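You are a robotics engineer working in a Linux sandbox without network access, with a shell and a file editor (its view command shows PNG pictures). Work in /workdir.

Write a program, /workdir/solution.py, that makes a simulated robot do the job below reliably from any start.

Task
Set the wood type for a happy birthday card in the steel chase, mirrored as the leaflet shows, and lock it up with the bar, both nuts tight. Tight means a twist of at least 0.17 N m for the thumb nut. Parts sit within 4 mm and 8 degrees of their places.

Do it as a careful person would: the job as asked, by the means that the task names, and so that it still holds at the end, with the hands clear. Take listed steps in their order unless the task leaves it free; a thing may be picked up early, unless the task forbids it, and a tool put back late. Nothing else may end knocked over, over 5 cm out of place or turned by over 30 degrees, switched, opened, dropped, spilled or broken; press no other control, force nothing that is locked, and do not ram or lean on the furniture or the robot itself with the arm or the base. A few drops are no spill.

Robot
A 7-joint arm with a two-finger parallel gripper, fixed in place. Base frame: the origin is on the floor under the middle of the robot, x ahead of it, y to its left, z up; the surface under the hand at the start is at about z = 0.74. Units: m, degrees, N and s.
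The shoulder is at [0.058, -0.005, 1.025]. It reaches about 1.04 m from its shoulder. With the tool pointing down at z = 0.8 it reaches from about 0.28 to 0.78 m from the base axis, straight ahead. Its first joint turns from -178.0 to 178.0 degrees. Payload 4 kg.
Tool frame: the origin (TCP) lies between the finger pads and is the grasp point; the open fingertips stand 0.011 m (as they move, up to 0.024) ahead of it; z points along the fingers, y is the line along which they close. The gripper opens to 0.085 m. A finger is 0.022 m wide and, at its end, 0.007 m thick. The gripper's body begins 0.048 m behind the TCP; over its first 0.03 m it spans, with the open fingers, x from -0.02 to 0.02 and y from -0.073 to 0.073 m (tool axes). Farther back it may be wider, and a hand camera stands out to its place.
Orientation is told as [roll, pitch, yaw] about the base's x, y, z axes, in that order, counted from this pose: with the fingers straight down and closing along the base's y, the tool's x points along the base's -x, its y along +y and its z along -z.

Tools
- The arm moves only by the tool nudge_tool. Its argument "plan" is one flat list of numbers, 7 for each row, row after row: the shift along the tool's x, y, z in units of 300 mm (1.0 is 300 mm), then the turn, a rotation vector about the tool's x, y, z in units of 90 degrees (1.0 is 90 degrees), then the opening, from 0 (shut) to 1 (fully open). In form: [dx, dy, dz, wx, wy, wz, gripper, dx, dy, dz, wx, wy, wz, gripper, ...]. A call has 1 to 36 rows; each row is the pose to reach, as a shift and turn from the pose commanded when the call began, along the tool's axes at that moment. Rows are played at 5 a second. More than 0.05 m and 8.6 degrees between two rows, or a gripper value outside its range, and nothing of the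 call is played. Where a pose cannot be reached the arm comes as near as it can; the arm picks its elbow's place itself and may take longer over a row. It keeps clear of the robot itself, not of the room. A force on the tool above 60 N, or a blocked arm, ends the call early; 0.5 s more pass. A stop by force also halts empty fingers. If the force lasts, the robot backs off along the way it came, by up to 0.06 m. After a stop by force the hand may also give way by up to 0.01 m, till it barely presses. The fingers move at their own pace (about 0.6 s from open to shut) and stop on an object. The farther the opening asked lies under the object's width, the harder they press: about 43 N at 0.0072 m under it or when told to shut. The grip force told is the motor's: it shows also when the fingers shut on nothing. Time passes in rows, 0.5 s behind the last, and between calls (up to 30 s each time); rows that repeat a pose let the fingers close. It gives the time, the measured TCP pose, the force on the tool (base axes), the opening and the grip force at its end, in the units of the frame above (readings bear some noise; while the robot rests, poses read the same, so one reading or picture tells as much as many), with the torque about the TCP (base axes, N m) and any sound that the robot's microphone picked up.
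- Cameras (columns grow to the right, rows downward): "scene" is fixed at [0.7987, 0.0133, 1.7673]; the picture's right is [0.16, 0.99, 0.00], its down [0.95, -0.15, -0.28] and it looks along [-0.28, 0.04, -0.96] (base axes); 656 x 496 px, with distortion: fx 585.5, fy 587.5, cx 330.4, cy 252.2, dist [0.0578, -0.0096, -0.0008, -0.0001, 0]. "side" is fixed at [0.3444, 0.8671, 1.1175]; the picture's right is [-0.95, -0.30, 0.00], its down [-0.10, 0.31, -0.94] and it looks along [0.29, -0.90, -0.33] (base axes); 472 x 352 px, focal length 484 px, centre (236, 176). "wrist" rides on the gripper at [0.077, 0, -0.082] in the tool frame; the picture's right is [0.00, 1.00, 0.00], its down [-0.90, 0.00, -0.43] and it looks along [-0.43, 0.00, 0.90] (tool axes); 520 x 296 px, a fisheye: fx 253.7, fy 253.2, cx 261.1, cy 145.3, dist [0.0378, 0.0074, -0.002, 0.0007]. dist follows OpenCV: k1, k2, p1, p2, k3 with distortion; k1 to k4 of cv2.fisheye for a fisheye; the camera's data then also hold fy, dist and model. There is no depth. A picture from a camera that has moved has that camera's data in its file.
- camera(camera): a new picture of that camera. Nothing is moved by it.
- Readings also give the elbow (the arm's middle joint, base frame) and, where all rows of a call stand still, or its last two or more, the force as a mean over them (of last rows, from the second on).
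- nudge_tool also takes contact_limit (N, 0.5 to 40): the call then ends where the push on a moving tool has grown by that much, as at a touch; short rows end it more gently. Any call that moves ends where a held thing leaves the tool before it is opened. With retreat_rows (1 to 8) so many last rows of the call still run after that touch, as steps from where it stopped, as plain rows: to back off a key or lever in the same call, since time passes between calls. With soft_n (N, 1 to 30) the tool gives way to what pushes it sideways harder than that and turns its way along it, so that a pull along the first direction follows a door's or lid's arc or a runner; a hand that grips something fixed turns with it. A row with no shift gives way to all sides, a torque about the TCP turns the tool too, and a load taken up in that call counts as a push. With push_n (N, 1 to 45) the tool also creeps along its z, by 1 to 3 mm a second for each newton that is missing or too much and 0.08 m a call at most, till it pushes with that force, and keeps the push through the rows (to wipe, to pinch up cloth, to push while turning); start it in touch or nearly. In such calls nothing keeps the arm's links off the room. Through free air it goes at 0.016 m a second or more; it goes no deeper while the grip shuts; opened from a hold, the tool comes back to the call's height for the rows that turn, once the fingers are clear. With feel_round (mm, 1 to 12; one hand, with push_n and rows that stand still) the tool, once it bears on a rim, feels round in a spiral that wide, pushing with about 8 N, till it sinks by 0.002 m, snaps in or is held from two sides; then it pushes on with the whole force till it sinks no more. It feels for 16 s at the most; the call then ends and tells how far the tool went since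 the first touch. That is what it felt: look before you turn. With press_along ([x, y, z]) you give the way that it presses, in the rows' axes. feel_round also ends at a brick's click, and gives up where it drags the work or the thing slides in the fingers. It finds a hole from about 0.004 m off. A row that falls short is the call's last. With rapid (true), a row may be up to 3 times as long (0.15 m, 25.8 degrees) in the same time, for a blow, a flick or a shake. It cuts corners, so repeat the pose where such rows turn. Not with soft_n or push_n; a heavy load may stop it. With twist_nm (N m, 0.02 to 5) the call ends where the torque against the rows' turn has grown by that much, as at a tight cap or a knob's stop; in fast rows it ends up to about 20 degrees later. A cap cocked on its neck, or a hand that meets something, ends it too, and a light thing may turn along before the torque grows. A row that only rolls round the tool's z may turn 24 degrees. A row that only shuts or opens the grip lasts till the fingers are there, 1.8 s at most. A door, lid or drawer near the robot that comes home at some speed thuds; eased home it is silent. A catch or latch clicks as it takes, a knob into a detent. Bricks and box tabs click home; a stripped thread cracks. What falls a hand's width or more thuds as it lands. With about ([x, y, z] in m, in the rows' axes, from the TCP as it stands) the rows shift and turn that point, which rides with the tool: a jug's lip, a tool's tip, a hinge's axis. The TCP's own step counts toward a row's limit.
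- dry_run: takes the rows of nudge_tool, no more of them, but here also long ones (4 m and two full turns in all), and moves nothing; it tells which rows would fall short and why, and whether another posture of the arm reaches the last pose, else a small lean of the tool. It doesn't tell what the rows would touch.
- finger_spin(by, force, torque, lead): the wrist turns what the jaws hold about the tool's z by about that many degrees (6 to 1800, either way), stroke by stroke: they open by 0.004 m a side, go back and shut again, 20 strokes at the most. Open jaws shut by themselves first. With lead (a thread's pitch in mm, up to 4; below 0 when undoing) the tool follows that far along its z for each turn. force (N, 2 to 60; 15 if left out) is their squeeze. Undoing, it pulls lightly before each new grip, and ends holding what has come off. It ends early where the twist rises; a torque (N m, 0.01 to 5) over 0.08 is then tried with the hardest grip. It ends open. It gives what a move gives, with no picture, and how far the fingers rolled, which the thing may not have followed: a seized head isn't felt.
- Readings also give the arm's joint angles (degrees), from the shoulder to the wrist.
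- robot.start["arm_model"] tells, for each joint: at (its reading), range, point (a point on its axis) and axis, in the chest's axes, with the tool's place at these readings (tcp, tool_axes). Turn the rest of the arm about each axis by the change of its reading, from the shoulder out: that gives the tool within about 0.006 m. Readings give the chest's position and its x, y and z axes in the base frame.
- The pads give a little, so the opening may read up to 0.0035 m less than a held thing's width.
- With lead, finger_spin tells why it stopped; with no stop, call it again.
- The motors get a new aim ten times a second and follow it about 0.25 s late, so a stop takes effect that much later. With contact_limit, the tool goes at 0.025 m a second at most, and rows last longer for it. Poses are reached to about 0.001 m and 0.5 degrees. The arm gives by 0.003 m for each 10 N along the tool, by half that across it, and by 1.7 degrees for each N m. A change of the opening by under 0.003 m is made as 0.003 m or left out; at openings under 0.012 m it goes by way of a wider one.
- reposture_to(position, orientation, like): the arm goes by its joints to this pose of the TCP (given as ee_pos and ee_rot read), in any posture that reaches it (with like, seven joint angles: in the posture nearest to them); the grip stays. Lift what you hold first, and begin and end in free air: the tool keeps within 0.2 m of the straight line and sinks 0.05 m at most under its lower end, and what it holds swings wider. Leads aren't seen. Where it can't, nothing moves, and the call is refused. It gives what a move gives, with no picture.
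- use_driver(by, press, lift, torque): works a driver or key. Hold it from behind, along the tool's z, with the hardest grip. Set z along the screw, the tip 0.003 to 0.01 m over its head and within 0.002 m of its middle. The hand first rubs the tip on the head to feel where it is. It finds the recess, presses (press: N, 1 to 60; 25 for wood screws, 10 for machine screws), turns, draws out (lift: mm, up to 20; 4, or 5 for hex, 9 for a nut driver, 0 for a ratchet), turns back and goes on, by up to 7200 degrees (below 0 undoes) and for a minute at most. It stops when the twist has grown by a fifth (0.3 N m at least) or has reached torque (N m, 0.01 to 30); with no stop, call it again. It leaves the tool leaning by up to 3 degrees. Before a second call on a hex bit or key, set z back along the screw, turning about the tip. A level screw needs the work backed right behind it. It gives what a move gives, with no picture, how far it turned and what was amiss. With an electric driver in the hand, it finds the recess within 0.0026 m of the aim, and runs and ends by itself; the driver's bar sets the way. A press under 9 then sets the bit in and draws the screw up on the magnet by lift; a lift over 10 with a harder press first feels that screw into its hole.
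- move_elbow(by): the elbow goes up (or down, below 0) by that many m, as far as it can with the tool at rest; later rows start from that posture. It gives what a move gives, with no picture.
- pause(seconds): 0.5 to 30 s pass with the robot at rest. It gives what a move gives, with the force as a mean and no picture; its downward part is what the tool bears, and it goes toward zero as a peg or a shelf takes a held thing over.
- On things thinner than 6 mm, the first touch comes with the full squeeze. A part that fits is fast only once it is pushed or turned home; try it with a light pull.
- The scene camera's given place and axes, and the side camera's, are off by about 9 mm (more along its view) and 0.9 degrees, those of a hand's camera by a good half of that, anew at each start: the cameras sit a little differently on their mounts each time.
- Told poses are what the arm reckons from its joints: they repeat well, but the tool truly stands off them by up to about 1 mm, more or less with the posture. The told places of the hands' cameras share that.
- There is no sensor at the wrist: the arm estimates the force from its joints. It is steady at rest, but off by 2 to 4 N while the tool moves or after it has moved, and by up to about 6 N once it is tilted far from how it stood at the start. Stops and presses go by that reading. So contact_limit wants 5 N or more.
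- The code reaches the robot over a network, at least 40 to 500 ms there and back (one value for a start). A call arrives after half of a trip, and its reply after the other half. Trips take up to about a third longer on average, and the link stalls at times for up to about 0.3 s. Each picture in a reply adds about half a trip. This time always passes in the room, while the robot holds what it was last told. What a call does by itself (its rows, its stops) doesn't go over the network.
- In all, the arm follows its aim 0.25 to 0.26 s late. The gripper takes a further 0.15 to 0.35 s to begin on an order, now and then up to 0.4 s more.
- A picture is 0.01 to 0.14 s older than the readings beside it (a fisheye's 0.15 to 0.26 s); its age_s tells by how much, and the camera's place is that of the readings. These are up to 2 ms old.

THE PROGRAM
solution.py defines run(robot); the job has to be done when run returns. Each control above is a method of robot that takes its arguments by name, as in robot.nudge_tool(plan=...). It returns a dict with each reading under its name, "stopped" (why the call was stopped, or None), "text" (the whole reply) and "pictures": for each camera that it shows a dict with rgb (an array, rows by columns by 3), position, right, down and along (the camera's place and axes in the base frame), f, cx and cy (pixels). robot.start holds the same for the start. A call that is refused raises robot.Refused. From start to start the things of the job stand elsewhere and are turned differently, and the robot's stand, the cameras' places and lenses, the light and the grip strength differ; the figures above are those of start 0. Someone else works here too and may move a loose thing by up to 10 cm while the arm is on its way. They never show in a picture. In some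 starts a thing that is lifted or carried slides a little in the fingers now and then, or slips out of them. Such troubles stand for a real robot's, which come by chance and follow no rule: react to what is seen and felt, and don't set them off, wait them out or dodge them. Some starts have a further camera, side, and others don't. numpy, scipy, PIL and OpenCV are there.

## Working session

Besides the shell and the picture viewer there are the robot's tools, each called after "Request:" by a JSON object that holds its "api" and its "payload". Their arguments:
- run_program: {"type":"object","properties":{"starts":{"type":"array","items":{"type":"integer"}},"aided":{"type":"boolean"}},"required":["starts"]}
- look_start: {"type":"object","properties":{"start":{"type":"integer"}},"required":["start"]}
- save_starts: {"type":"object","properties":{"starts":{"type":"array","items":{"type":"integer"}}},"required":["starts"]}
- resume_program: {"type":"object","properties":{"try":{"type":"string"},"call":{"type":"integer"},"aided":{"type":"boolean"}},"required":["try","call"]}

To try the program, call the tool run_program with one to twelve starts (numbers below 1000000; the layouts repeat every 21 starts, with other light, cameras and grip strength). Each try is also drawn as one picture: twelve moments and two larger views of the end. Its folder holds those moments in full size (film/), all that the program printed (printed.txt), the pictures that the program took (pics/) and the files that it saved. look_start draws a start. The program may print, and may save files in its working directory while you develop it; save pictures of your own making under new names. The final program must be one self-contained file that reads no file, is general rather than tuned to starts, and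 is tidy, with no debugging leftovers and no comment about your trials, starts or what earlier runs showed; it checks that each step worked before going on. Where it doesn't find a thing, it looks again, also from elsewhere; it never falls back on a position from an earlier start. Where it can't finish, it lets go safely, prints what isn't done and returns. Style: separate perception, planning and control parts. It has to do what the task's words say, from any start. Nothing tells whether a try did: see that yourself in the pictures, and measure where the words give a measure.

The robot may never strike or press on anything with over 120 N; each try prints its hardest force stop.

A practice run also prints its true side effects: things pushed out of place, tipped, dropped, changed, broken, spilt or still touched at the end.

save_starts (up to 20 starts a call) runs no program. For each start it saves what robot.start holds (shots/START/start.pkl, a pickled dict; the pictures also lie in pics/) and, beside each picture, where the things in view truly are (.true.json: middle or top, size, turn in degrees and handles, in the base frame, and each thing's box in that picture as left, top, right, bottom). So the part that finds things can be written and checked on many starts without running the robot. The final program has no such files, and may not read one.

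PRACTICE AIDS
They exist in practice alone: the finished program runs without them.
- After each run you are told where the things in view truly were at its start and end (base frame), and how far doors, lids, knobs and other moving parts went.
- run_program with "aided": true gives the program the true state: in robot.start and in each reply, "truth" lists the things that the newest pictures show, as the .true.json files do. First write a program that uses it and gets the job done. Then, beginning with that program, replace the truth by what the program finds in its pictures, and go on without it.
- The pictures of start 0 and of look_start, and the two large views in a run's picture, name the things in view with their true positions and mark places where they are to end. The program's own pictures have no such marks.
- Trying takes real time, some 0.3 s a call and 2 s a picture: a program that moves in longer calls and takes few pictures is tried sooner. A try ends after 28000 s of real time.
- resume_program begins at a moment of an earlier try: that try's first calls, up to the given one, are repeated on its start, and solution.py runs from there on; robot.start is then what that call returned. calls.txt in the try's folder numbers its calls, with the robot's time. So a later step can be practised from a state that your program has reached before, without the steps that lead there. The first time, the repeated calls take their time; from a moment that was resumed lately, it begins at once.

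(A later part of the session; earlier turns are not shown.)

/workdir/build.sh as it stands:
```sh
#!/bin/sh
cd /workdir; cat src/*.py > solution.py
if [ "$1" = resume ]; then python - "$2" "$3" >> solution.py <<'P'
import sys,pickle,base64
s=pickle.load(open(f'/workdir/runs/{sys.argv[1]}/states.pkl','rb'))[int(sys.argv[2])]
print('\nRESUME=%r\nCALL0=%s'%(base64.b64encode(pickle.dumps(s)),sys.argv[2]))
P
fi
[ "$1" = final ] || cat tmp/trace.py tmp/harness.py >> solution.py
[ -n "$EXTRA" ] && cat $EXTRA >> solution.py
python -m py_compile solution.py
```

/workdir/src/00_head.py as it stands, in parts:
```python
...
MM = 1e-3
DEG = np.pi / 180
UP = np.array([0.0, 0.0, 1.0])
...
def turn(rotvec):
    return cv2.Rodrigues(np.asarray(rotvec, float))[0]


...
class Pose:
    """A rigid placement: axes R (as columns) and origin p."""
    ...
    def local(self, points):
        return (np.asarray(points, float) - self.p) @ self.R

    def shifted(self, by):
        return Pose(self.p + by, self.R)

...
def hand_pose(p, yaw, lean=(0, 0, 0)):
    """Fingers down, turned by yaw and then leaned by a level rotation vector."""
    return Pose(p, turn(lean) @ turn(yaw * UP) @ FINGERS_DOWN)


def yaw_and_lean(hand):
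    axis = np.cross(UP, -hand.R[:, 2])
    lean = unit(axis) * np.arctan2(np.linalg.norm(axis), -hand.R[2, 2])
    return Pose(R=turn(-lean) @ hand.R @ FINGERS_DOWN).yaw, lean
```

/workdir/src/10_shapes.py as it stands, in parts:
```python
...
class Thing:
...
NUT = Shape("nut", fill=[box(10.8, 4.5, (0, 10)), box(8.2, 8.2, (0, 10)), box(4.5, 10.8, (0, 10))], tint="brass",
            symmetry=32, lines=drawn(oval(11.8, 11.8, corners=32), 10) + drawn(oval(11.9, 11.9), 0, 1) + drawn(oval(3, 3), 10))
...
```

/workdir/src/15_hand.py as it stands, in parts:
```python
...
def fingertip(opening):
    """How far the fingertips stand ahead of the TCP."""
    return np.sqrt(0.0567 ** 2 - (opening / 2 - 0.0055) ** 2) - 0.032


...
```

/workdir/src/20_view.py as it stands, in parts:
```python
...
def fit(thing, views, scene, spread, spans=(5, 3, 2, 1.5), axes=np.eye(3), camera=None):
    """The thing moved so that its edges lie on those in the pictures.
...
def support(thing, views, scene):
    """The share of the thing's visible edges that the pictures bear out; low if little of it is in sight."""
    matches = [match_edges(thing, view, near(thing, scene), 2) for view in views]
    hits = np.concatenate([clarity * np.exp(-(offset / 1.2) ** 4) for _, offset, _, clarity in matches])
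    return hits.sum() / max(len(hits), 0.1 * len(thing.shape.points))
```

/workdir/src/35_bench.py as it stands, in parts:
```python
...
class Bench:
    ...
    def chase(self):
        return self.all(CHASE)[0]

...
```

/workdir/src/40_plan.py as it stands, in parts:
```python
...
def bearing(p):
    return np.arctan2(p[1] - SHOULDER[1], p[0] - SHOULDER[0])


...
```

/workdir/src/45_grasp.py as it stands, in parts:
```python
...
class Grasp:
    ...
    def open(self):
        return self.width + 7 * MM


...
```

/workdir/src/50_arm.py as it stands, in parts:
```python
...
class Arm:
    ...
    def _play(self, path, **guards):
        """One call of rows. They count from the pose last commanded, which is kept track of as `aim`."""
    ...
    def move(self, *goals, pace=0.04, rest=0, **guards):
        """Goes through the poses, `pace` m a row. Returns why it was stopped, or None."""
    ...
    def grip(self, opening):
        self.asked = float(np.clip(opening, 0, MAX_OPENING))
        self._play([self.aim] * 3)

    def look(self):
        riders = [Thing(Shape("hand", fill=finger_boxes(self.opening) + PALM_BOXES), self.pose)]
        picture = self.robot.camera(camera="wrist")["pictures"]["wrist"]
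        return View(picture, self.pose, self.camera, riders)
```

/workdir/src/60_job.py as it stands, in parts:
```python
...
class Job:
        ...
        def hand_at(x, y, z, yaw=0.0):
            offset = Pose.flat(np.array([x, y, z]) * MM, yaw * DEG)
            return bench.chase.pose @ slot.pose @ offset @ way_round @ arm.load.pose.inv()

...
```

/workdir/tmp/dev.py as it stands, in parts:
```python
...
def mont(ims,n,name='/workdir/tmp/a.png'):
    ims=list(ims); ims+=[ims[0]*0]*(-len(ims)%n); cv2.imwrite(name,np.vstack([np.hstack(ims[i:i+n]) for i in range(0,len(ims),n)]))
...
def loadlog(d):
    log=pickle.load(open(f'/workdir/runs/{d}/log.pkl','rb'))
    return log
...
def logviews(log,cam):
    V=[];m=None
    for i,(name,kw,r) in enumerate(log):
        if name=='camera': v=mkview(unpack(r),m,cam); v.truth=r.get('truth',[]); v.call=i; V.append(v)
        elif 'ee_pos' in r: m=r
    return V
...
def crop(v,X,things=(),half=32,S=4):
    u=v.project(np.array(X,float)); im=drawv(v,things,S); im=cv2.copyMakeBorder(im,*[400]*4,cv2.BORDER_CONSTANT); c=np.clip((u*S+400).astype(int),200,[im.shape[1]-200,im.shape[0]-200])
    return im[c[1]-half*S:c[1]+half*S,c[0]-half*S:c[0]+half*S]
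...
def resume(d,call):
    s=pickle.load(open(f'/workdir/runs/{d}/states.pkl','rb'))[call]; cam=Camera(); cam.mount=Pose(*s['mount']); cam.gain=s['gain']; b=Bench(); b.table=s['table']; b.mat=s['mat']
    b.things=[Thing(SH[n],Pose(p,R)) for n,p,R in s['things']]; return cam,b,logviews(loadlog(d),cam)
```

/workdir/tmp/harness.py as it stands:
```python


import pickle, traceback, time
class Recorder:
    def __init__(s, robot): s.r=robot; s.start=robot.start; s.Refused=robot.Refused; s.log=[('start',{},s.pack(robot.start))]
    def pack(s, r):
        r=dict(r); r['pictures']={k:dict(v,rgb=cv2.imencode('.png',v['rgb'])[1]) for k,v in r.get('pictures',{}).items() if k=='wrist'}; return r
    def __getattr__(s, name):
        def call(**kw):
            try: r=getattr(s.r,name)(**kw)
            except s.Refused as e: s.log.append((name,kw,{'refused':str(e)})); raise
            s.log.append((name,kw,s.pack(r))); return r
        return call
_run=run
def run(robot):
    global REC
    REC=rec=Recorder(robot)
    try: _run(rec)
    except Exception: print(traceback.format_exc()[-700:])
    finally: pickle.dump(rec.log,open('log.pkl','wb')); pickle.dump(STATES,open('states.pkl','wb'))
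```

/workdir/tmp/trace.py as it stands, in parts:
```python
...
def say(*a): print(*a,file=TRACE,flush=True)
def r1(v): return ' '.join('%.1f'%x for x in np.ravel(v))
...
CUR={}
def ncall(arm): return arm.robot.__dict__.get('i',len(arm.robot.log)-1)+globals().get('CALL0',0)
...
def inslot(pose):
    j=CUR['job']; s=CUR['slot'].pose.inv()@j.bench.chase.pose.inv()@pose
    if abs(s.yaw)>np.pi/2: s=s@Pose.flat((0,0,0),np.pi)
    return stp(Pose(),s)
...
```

View /workdir/tmp/a.png

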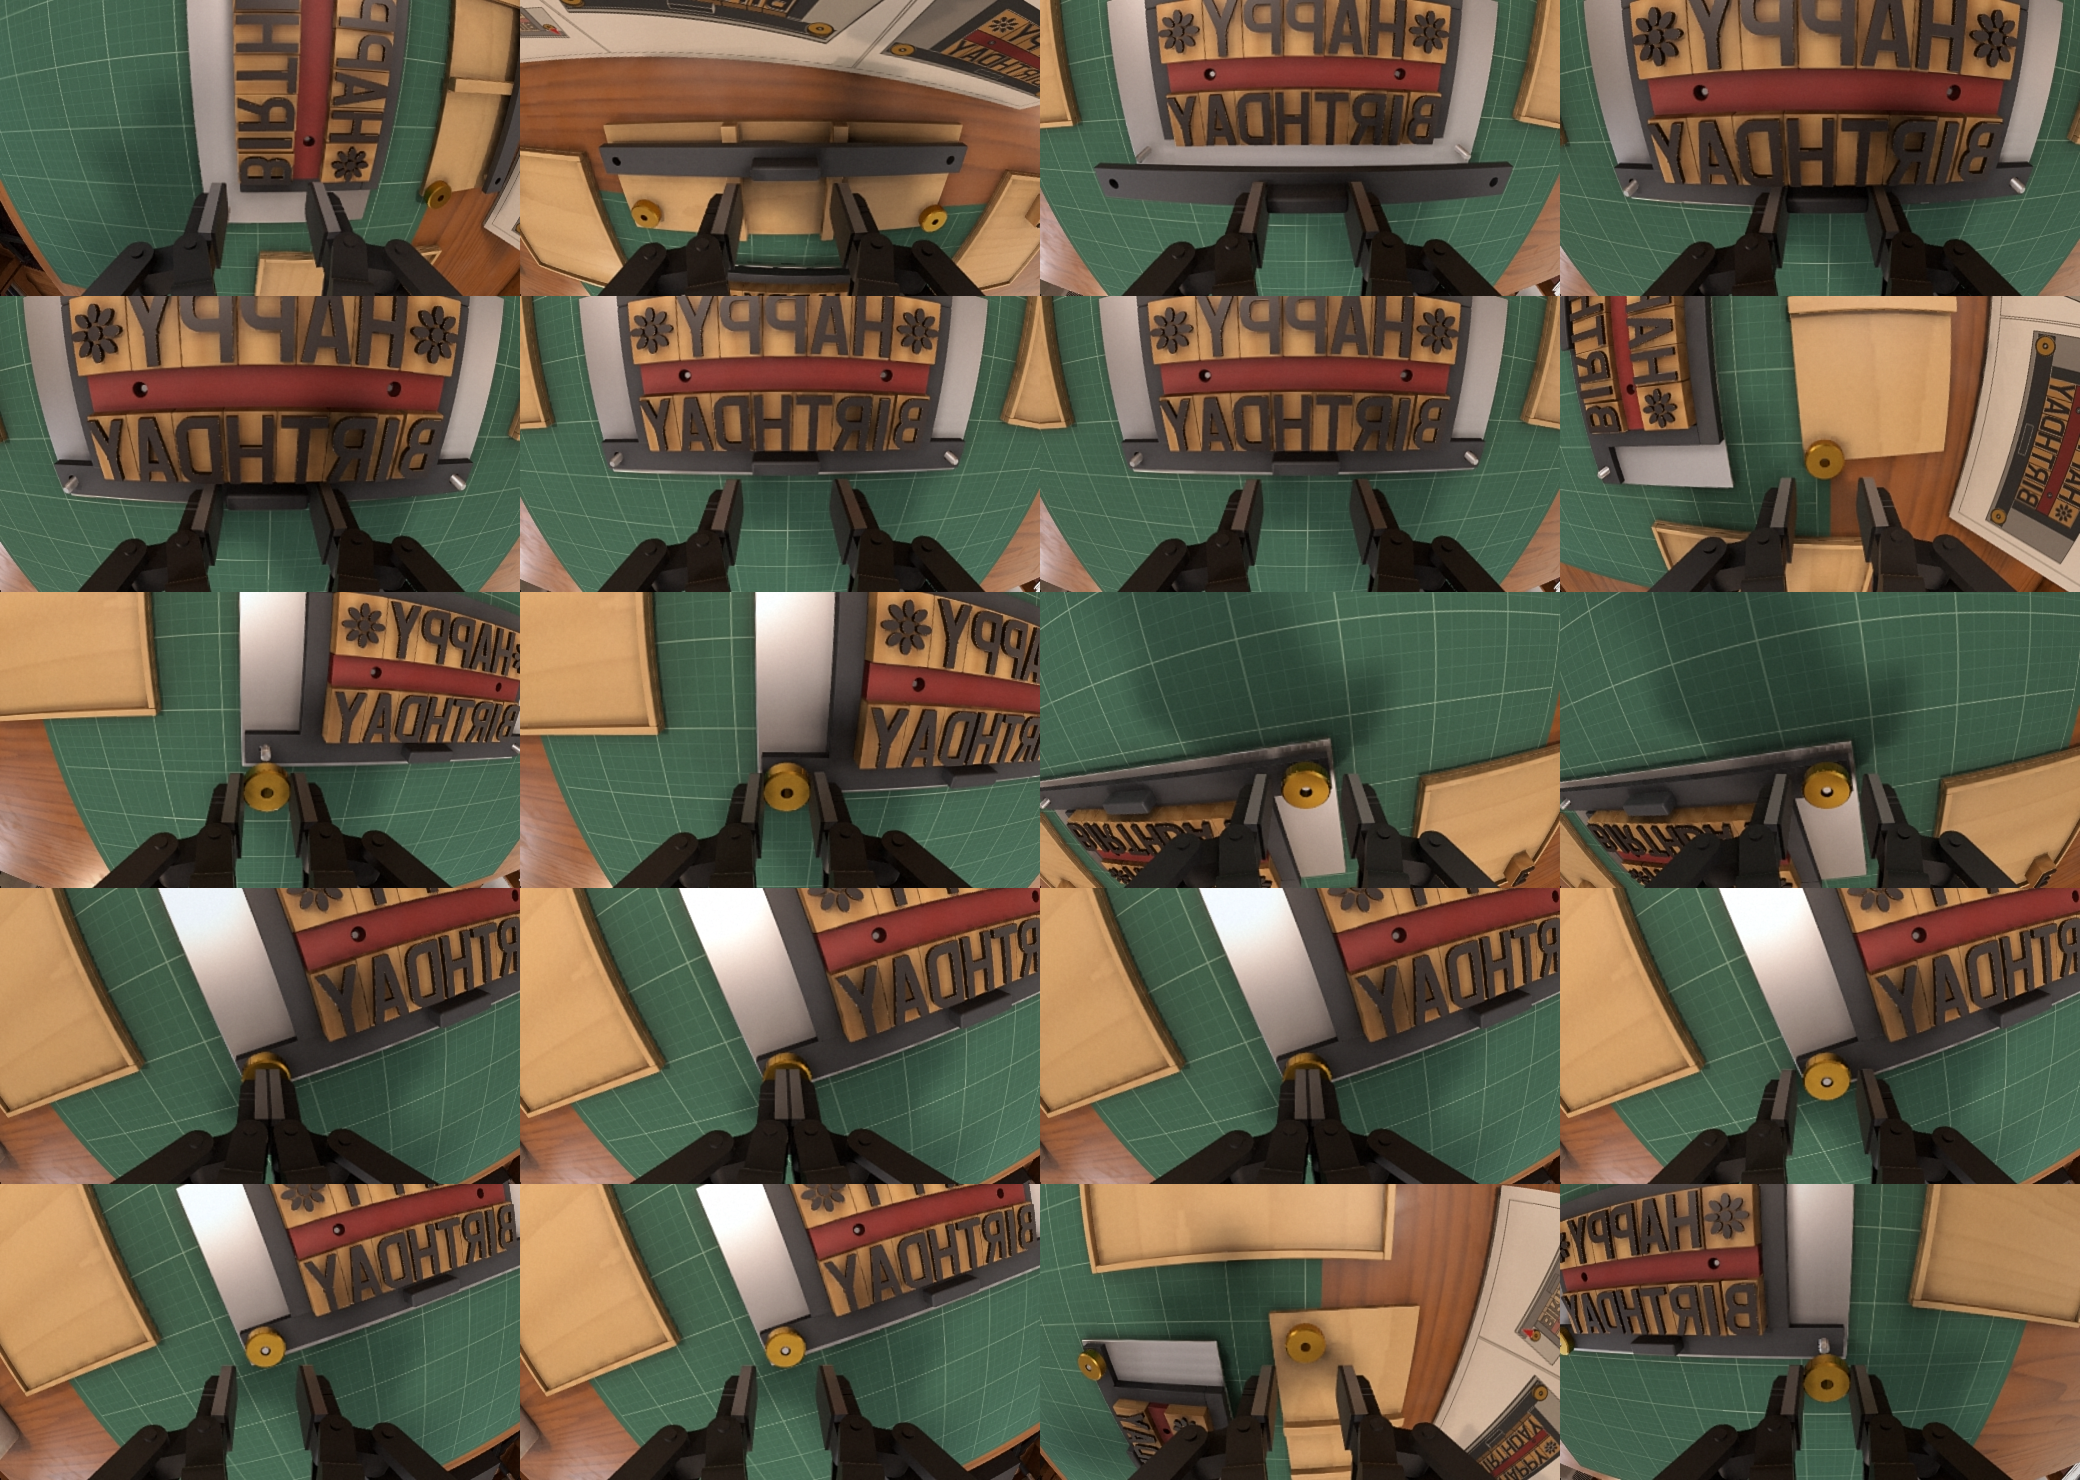

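```bash
cd /workdir; cat > tmp/x.py <<'E'
def roll(arm,deg,step,dz=0,**g):
    n=int(np.ceil(abs(deg)/step)); a=arm.aim
    for k0 in range(0,n,min(36,int(170//step))):
        path=[a@Pose([0,0,dz*k/n],turn(UP*deg*DEG*k/n)) for k in range(k0+1,min(n,k0+min(36,int(170//step)))+1)]
        r=arm._play(path,**g)
        if r: return r
def show(arm,tag):
    say(tag,'t%.0f'%arm.reply['time_s'],'j7 %.0f'%(arm.joint/DEG),inslot(arm.pose@arm.load.pose),'F',r1(arm.force),'M',arm.reply['moment'],'o %.1f g %.0f'%(arm.opening*1e3,arm.reply['gripper_force']),arm.reply['stopped'] or '',arm.reply.get('sound',''))
def screw_on(self,hand_at):
    arm=self.arm
    arm.move(hand_at(0,0,12),pace=0.005,rest=1); show(arm,'above')
    arm.move(hand_at(0,0,0),pace=0.001,contact_limit=6); show(arm,'touch')
    z=hand_at(0,0,0).p; z0=arm.pose.p[2]
    arm.move(Pose([z[0],z[1],z0-0.7*MM],arm.aim.R)); show(arm,'press')
    roll(arm,(arm.joint/DEG-150),22); show(arm,'back')
    for k in range(10):
        r=roll(arm,arm.joint/DEG+150,15,twist_nm=0.12); show(arm,'stroke%d'%k)
        v=arm.look()
        if r:
            for i in range(14):
                roll(arm,3,3); show(arm,'  fine')
                if abs(arm.reply['moment'][2])>0.4: break
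            arm.grip(0.031); show(arm,'open'); arm.look()
            break
        arm.grip(0.031); show(arm,'  open'); arm.look()
        roll(arm,(arm.joint/DEG-150),23)
        arm.move(Pose([z[0],z[1],max(z[2],z0-(k+1)*0.85*MM)],arm.aim.R)); show(arm,'  ready')
        arm.grip(0); show(arm,'  shut')
    raise SystemExit
Job.screw_on=screw_on
E
sed -i 's/except Exception: print/except SystemExit: pass\n    except Exception: print/' tmp/harness.py
EXTRA=tmp/x.py ./build.sh resume 016_start0 293
```

```text
(no output)
```

Request:
{"api": "resume_program", "payload": {"try": "016_start0", "call": 293, "aided": true}}

```text
start 0: the program ran to its end; ended at 486 s after 31 calls; force stops 0; side effects: none; picture: runs/017_start0/film.png
truly, at the start (base frame, m): type chase middle [0.574, 0.042, 0.751], turned -90.0 degrees; daisy block middle [0.65, 0.377, 0.757], turned -87.0 degrees; letter h block middle [0.59, 0.273, 0.757], turned -89.0 degrees; letter a block middle [0.65, 0.325, 0.757], turned -92.0 degrees; letter p block middle [0.579, 0.389, 0.757], turned 142.0 degrees; letter p block middle [0.641, -0.285, 0.757], turned -97.0 degrees; letter y block middle [0.65, 0.273, 0.757], turned -90.0 degrees; daisy block middle [0.648, -0.181, 0.757], turned -94.0 degrees; letter b block middle [0.581, -0.28, 0.757], turned -96.0 degrees; letter i block middle [0.728, 0.275, 0.757], turned 169.0 degrees; letter r block middle [0.588, -0.163, 0.757], turned -151.0 degrees; letter t block middle [0.71, 0.325, 0.757], turned -93.0 degrees; letter h block middle [0.644, -0.233, 0.757], turned -92.0 degrees; letter d block middle [0.59, 0.325, 0.757], turned -91.0 degrees; letter a block middle [0.716, -0.293, 0.757], turned -19.0 degrees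; letter y block middle [0.744, -0.117, 0.752], turned -106.0 degrees
truly, at the end (base frame, m): type chase middle [0.574, 0.042, 0.751], turned -90.0 degrees; daisy block middle [0.608, 0.111, 0.758], turned 90.0 degrees; letter h block middle [0.607, 0.0, 0.758], turned -90.0 degrees; letter a block middle [0.607, 0.022, 0.758], turned -90.0 degrees; letter p block middle [0.607, 0.043, 0.758], turned -90.0 degrees; letter p block middle [0.607, 0.065, 0.758], turned -90.0 degrees; letter y block middle [0.607, 0.086, 0.758], turned -90.0 degrees; daisy block middle [0.607, -0.025, 0.758], turned 90.0 degrees; letter b block middle [0.555, -0.029, 0.758], turned -90.0 degrees; letter i block middle [0.555, -0.01, 0.758], turned -90.0 degrees; letter r block middle [0.555, 0.007, 0.758], turned -90.0 degrees; letter t block middle [0.555, 0.028, 0.758], turned -90.0 degrees; letter h block middle [0.555, 0.05, 0.758], turned -90.0 degrees; letter d block middle [0.555, 0.071, 0.758], turned -90.0 degrees; letter a block middle [0.555, 0.093, 0.758], turned -90.0 degrees; letter y block middle [0.555, 0.114, 0.758], turned -90.0 degrees
```

```bash
cd /workdir; cat runs/017*/trace.txt; head -5 runs/016*/calls.txt
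```

```text
== #293 t449 the left nut
   confirm nut True 0.80 moved 0.3 0.3 0.0 -0.0 0.0 0.2 
   #298 picked at 705.9 -67.4 750.5 side 0 slant 4 w 24.0 open 24.4 grasp 0.0 0.0 29.1 tilt 0 j -17.7 62.4 -25.1 54.6 19.8 66.3 86.9
   in hand: ('-0.5 -0.0 -0.0 0.1 -2.3 0.0', '0.82')
   chase True 0.82 0.0 -0.4 0.0 0.0 -0.0 0.1
above t463 j7 -20 -0.3 -0.4 11.4 -0.2 -0.3 0.1 F -0.3 1.2 0.4 M [-0.2, 0.03, -0.04] o 24.4 g 43  
   #302 move STOP stopped in row 7: the force on the tool chang at -0.1 -0.3 6.0 -0.1 -0.3 0.1 F -0.7 -0.7 1.0
touch t465 j7 -20 -0.1 -0.3 6.0 -0.1 -0.3 0.1 F -0.7 0.7 1.0 M [-0.08, 0.01, -0.06] o 24.4 g 43 stopped in row 7: the force on the tool changed by as much as was asked; the commanded pose now lies on the row's line, as far along as the tool got 
press t466 j7 -20 -0.1 -0.2 6.0 -0.2 -0.3 0.1 F -2.9 0.6 3.2 M [-0.11, 0.01, -0.07] o 24.4 g 42  
back t469 j7 98 -0.4 1.0 6.7 4.6 0.2 -10.5 F -0.7 1.5 1.1 M [-0.06, -0.05, -0.27] o 24.7 g 43  
stroke0 t474 j7 -41 -0.4 -1.0 5.5 -0.4 0.9 -26.9 F -1.9 0.9 -0.5 M [0.07, -0.19, -0.05] o 24.7 g 43 stopped in row 3: the torque grew by the amount asked; the commanded pose is now the measured one 
  fine t475 j7 -44 -0.4 -1.0 5.5 -0.3 0.9 -30.0 F -0.3 0.8 0.8 M [0.03, 0.01, 0.02] o 24.7 g 42  
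  fine t476 j7 -46 -0.4 -0.9 5.5 -0.3 0.9 -33.2 F -1.6 0.9 0.3 M [0.0, -0.08, -0.1] o 24.7 g 43  
  fine t477 j7 -48 -0.4 -0.9 5.5 -0.5 1.1 -36.2 F 0.0 -0.5 0.4 M [0.07, 0.16, 0.01] o 24.7 g 43  
  fine t478 j7 -50 -0.5 -0.9 5.5 -0.3 1.4 -38.9 F -0.7 1.0 -0.3 M [-0.29, 0.07, -0.07] o 24.7 g 43  
  fine t478 j7 -53 -0.5 -0.8 5.4 -0.1 1.6 -41.9 F -1.6 1.8 -0.2 M [0.01, -0.23, -0.04] o 24.7 g 43  
  fine t479 j7 -55 -0.6 -0.8 5.4 -0.2 1.5 -45.1 F -1.7 1.2 0.0 M [-0.14, -0.24, -0.08] o 24.7 g 43  
  fine t480 j7 -58 -0.5 -0.8 5.4 -0.1 1.5 -48.1 F -1.9 1.0 -0.5 M [0.01, -0.32, -0.14] o 24.7 g 43  
  fine t480 j7 -60 -0.6 -0.8 5.4 -0.3 1.7 -51.3 F -1.3 -0.2 0.2 M [0.11, -0.21, -0.15] o 24.7 g 43  
  fine t481 j7 -62 -0.6 -0.7 5.4 -0.3 1.7 -53.8 F -1.5 0.0 -0.5 M [0.1, -0.14, -0.09] o 24.7 g 43  
  fine t482 j7 -64 -0.6 -0.7 5.4 -0.2 1.7 -57.0 F -0.9 0.3 -1.0 M [-0.1, -0.03, -0.12] o 24.7 g 43  
  fine t483 j7 -66 -0.7 -0.7 5.4 -0.3 2.0 -60.0 F 0.8 1.3 -0.6 M [-0.09, 0.31, -0.2] o 24.7 g 42  
  fine t484 j7 -69 -0.6 -0.6 5.4 -0.2 2.3 -63.2 F 0.0 0.9 0.0 M [-0.05, 0.05, -0.07] o 24.7 g 42  
  fine t484 j7 -71 -0.7 -0.6 5.4 -0.2 2.2 -65.8 F -1.3 1.2 -0.1 M [-0.14, -0.1, 0.0] o 24.7 g 43  
  fine t485 j7 -73 -0.6 -0.5 5.4 -0.2 2.2 -69.0 F -1.2 1.3 -0.6 M [-0.03, -0.12, -0.09] o 24.7 g 43  
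open t486 j7 -73 -0.6 -0.5 5.4 -0.1 2.3 -69.0 F -1.5 1.2 -0.8 M [-0.04, -0.13, -0.1] o 30.7 g 0  
1 1.1 s nudge_tool
2 9.4 s reposture_to
3 10.6 s nudge_tool
4 10.7 s camera
5 13.4 s nudge_tool
```

```bash
cd /workdir; cat > tmp/t.py <<'E'
exec(open('/workdir/tmp/dev.py').read())
cam,b,V=resume('016_start0',293)
ims=[]
for d,c0,calls in (('016_start0',242,[303,305,307,312,314,317,328,337,339,342]),('017_start0',293,None)):
  log=loadlog(d)
  for v in logviews(log,cam):
    if (calls and v.call+c0 in calls) or (not calls and v.call>9):
        x=119 if v.call+c0>320 and calls else -119
        best=max(((support(t,[v],[]),t) for t in (fit(Thing(NUT,b.chase.pose@Pose(np.array([x,-48,13+z])*MM)),[v],[],(.3,.3,3,1,1,.1),(3,2,1.5)) for z in (0,2,4,6))),key=lambda e:e[0])
        t=best[1]; print(d,v.call+c0,(b.chase.pose.local(t.pose.p))/MM-[x,-48,13],round(t.pose.tilt/DEG,1),round(best[0],2))
        ims.append(crop(v,t.middle,[t],40,4))
mont(ims,6)
log=loadlog('016_start0')
for n,k,r in log:
    if n=='finger_spin': print({a:b for a,b in r.items() if a not in('pictures','truth','text') and 'chest' not in a}); break
E
python tmp/t.py
```

```text
016_start0 303 [ 0.21 -0.04  6.15] 0.7 0.86
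016_start0 305 [ 0.28 -0.05  2.88] 0.6 0.78
016_start0 307 [ 0.36 -0.12  1.18] 0.7 0.78
016_start0 312 [0.03 0.04 0.34] 0.3 0.64
016_start0 314 [ 0.2  -0.07  0.26] 0.8 0.83
016_start0 317 [ 0.15 -0.01  0.33] 0.6 0.81
016_start0 328 [ 0.14 -0.06  5.71] 0.4 0.87
016_start0 337 [-0.07  0.11  3.31] 0.5 0.7
016_start0 339 [ 0.1  -0.16  3.52] 0.7 0.85
016_start0 342 [ 0.08 -0.14  3.55] 0.7 0.81
017_start0 308 [ 0.32 -0.24  6.05] 0.9 0.85
017_start0 324 [ 0.15 -0.41  5.26] 0.9 0.75
{'stopped': None, 'time_s': 528.1, 'ee_pos': [0.5253, 0.1619, 0.7858], 'ee_rot': [-0.6, -2.2, -10.0], 'wrist_force': [-1.2, 0.7, -0.8], 'mean force': [-1.2, 0.28, -1.02], 'moment': [-0.11, 0.03, -0.06], 'opening': 0.0359, 'gripper_force': 0.1, 'joint angles': [50.5, 51.4, 50.9, 99.3, -48.3, 51.8, -169.5], 'elbow': [0.277, 0.2511, 1.284], 'fingers rolled': 910.0, 'strokes': 6}
```

View /workdir/tmp/a.png

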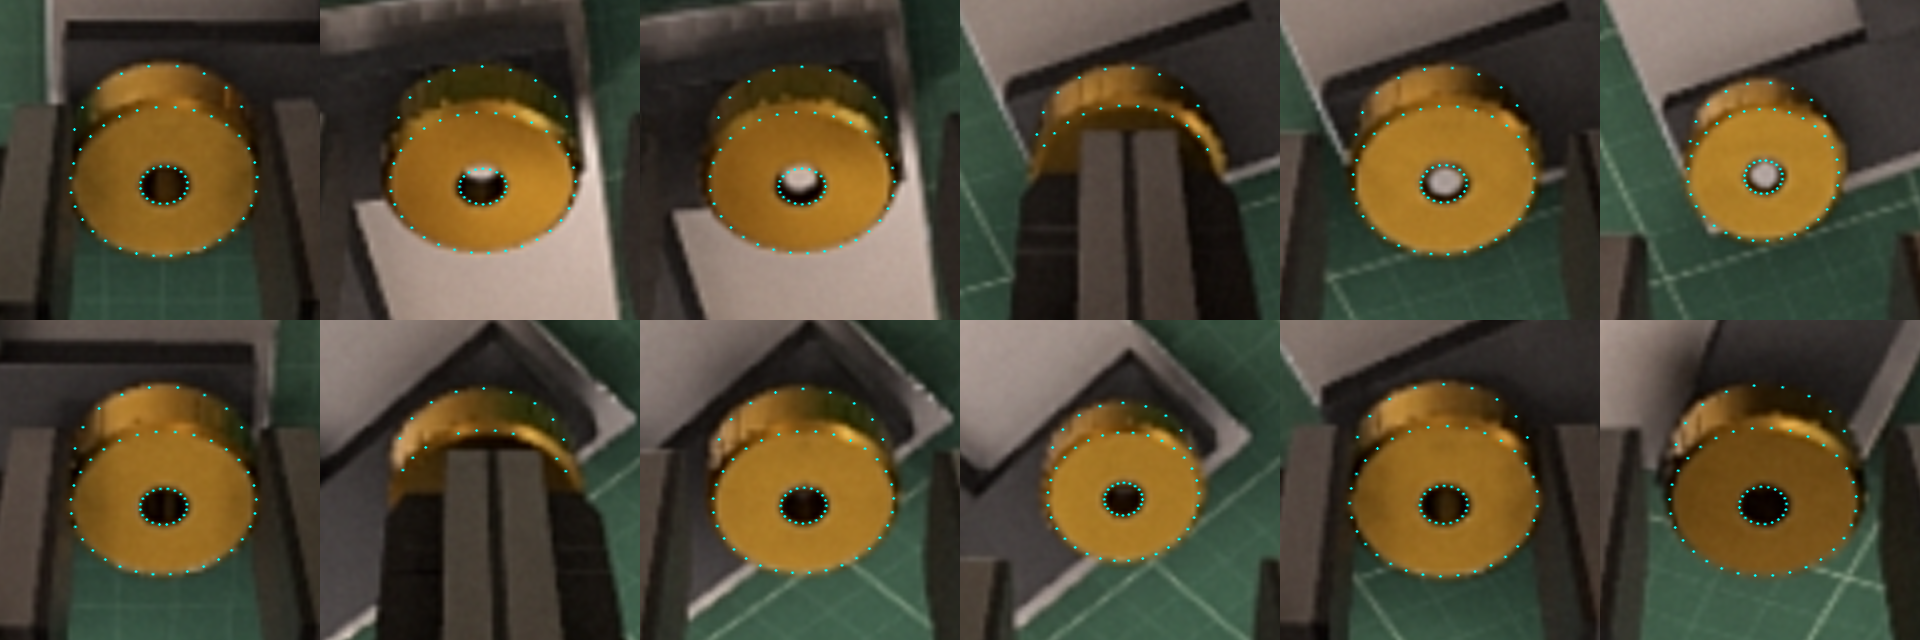

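```bash
cd /workdir; cat > tmp/x.py <<'E'
def roll(arm,deg,step,dz=0,**g):
    n=int(np.ceil(abs(deg)/step)); a=arm.aim; m=min(36,int(170//step))
    for k0 in range(0,n,m):
        path=[a@Pose([0,0,dz*k/n],turn(UP*deg*DEG*k/n)) for k in range(k0+1,min(n,k0+m)+1)]
        r=arm._play(path,**g)
        if r: return r
def show(arm,tag):
    say(tag,'#%d t%.0f'%(ncall(arm),arm.reply['time_s']),'j7 %.0f'%(arm.joint/DEG),r1((CUR['job'].bench.chase.pose@CUR['slot'].pose).local(arm.pose.p)/MM),'yaw %.0f'%(yaw_and_lean(arm.pose)[0]/DEG),'F',r1(arm.force),'M',arm.reply['moment'],'o %.1f g %.0f'%(arm.opening*1e3,arm.reply['gripper_force']),(arm.reply['stopped'] or '')[:40],[l for l in arm.reply['text'].split('\n') if 'sound' in l or 'hear' in l])
def height(self):
    v=self.arm.look(); seat=self.bench.chase.pose@CUR['slot'].pose
    best=max(((support(t,[v],[]),t) for t in (fit(Thing(NUT,seat.shifted(z*MM*UP)),[v],[],(.3,.3,3,1,1,.1),(3,2,1.5)) for z in (0,2,4,6))),key=lambda e:e[0])
    h=seat.local(best[1].pose.p); say('     nut',r1(h/MM),'%.2f'%best[0],'tilt %.1f'%(best[1].pose.tilt/DEG)); return h[2]
def screw_on(self,hand_at):
    arm=self.arm; seat=self.bench.chase.pose@CUR['slot'].pose
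    arm.move(hand_at(0,0,12),pace=0.005,rest=1)
    arm.move(hand_at(0,0,0),pace=0.001,contact_limit=6); show(arm,'touch')
    arm.grip(0.030); show(arm,'open'); h=height(self)
    def at(j,z): return hand_pose(seat.p+(z+fingertip(0.024))*UP, j*DEG+bearing(seat.p)-np.pi)
    for k in range(8):
        z=max(h+2*MM,5*MM)
        arm.move(at(145,z)); show(arm,'  ready')
        arm.grip(0); show(arm,'  shut')
        if h>1.6*MM: r=roll(arm,290,22,dz=1*MM); show(arm,'stroke%d'%k)
        else:
            for i in range(29):
                roll(arm,10,5,dz=0.03*MM); show(arm,'  fine')
                if arm.reply['moment'][2]>0.9: break
        arm.grip(0.030); show(arm,'  open'); h0=h; h=height(self)
        if h0<0.8*MM: break
    raise SystemExit
Job.screw_on=screw_on
E
EXTRA=tmp/x.py ./build.sh resume 016_start0 293
```

```text
(no output)
```

Request:
{"api": "resume_program", "payload": {"try": "016_start0", "call": 293}}

```text
start 0: the program ran to its end; ended at 673 s after 147 calls; force stops 0; side effects: none; picture: runs/018_start0/film.png
truly, at the start (base frame, m): type chase middle [0.574, 0.042, 0.751], turned -90.0 degrees; daisy block middle [0.65, 0.377, 0.757], turned -87.0 degrees; letter h block middle [0.59, 0.273, 0.757], turned -89.0 degrees; letter a block middle [0.65, 0.325, 0.757], turned -92.0 degrees; letter p block middle [0.579, 0.389, 0.757], turned 142.0 degrees; letter p block middle [0.641, -0.285, 0.757], turned -97.0 degrees; letter y block middle [0.65, 0.273, 0.757], turned -90.0 degrees; daisy block middle [0.648, -0.181, 0.757], turned -94.0 degrees; letter b block middle [0.581, -0.28, 0.757], turned -96.0 degrees; letter i block middle [0.728, 0.275, 0.757], turned 169.0 degrees; letter r block middle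 [0.588, -0.163, 0.757], turned -151.0 degrees; letter t block middle [0.71, 0.325, 0.757], turned -93.0 degrees; letter h block middle [0.644, -0.233, 0.757], turned -92.0 degrees; letter d block middle [0.59, 0.325, 0.757], turned -91.0 degrees; letter a block middle [0.716, -0.293, 0.757], turned -19.0 degrees; letter y block middle [0.744, -0.117, 0.752], turned -106.0 degrees
truly, at the end (base frame, m): type chase middle [0.574, 0.043, 0.751], turned -90.0 degrees; daisy block middle [0.608, 0.111, 0.758], turned 90.0 degrees; letter h block middle [0.608, 0.0, 0.758], turned -90.0 degrees; letter a block middle [0.608, 0.022, 0.758], turned -90.0 degrees; letter p block middle [0.608, 0.043, 0.758], turned -90.0 degrees; letter p block middle [0.608, 0.065, 0.758], turned -90.0 degrees; letter y block middle [0.608, 0.086, 0.758], turned -90.0 degrees; daisy block middle [0.608, -0.025, 0.758], turned 90.0 degrees; letter b block middle [0.555, -0.028, 0.758], turned -91.0 degrees; letter i block middle [0.555, -0.01, 0.758], turned -90.0 degrees; letter r block middle [0.556, 0.007, 0.758], turned -90.0 degrees; letter t block middle [0.556, 0.029, 0.758], turned -90.0 degrees; letter h block middle [0.556, 0.05, 0.758], turned -90.0 degrees; letter d block middle [0.556, 0.072, 0.758], turned -90.0 degrees; letter a block middle [0.556, 0.093, 0.758], turned -90.0 degrees; letter y block middle [0.556, 0.115, 0.758], turned -90.0 degrees
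```

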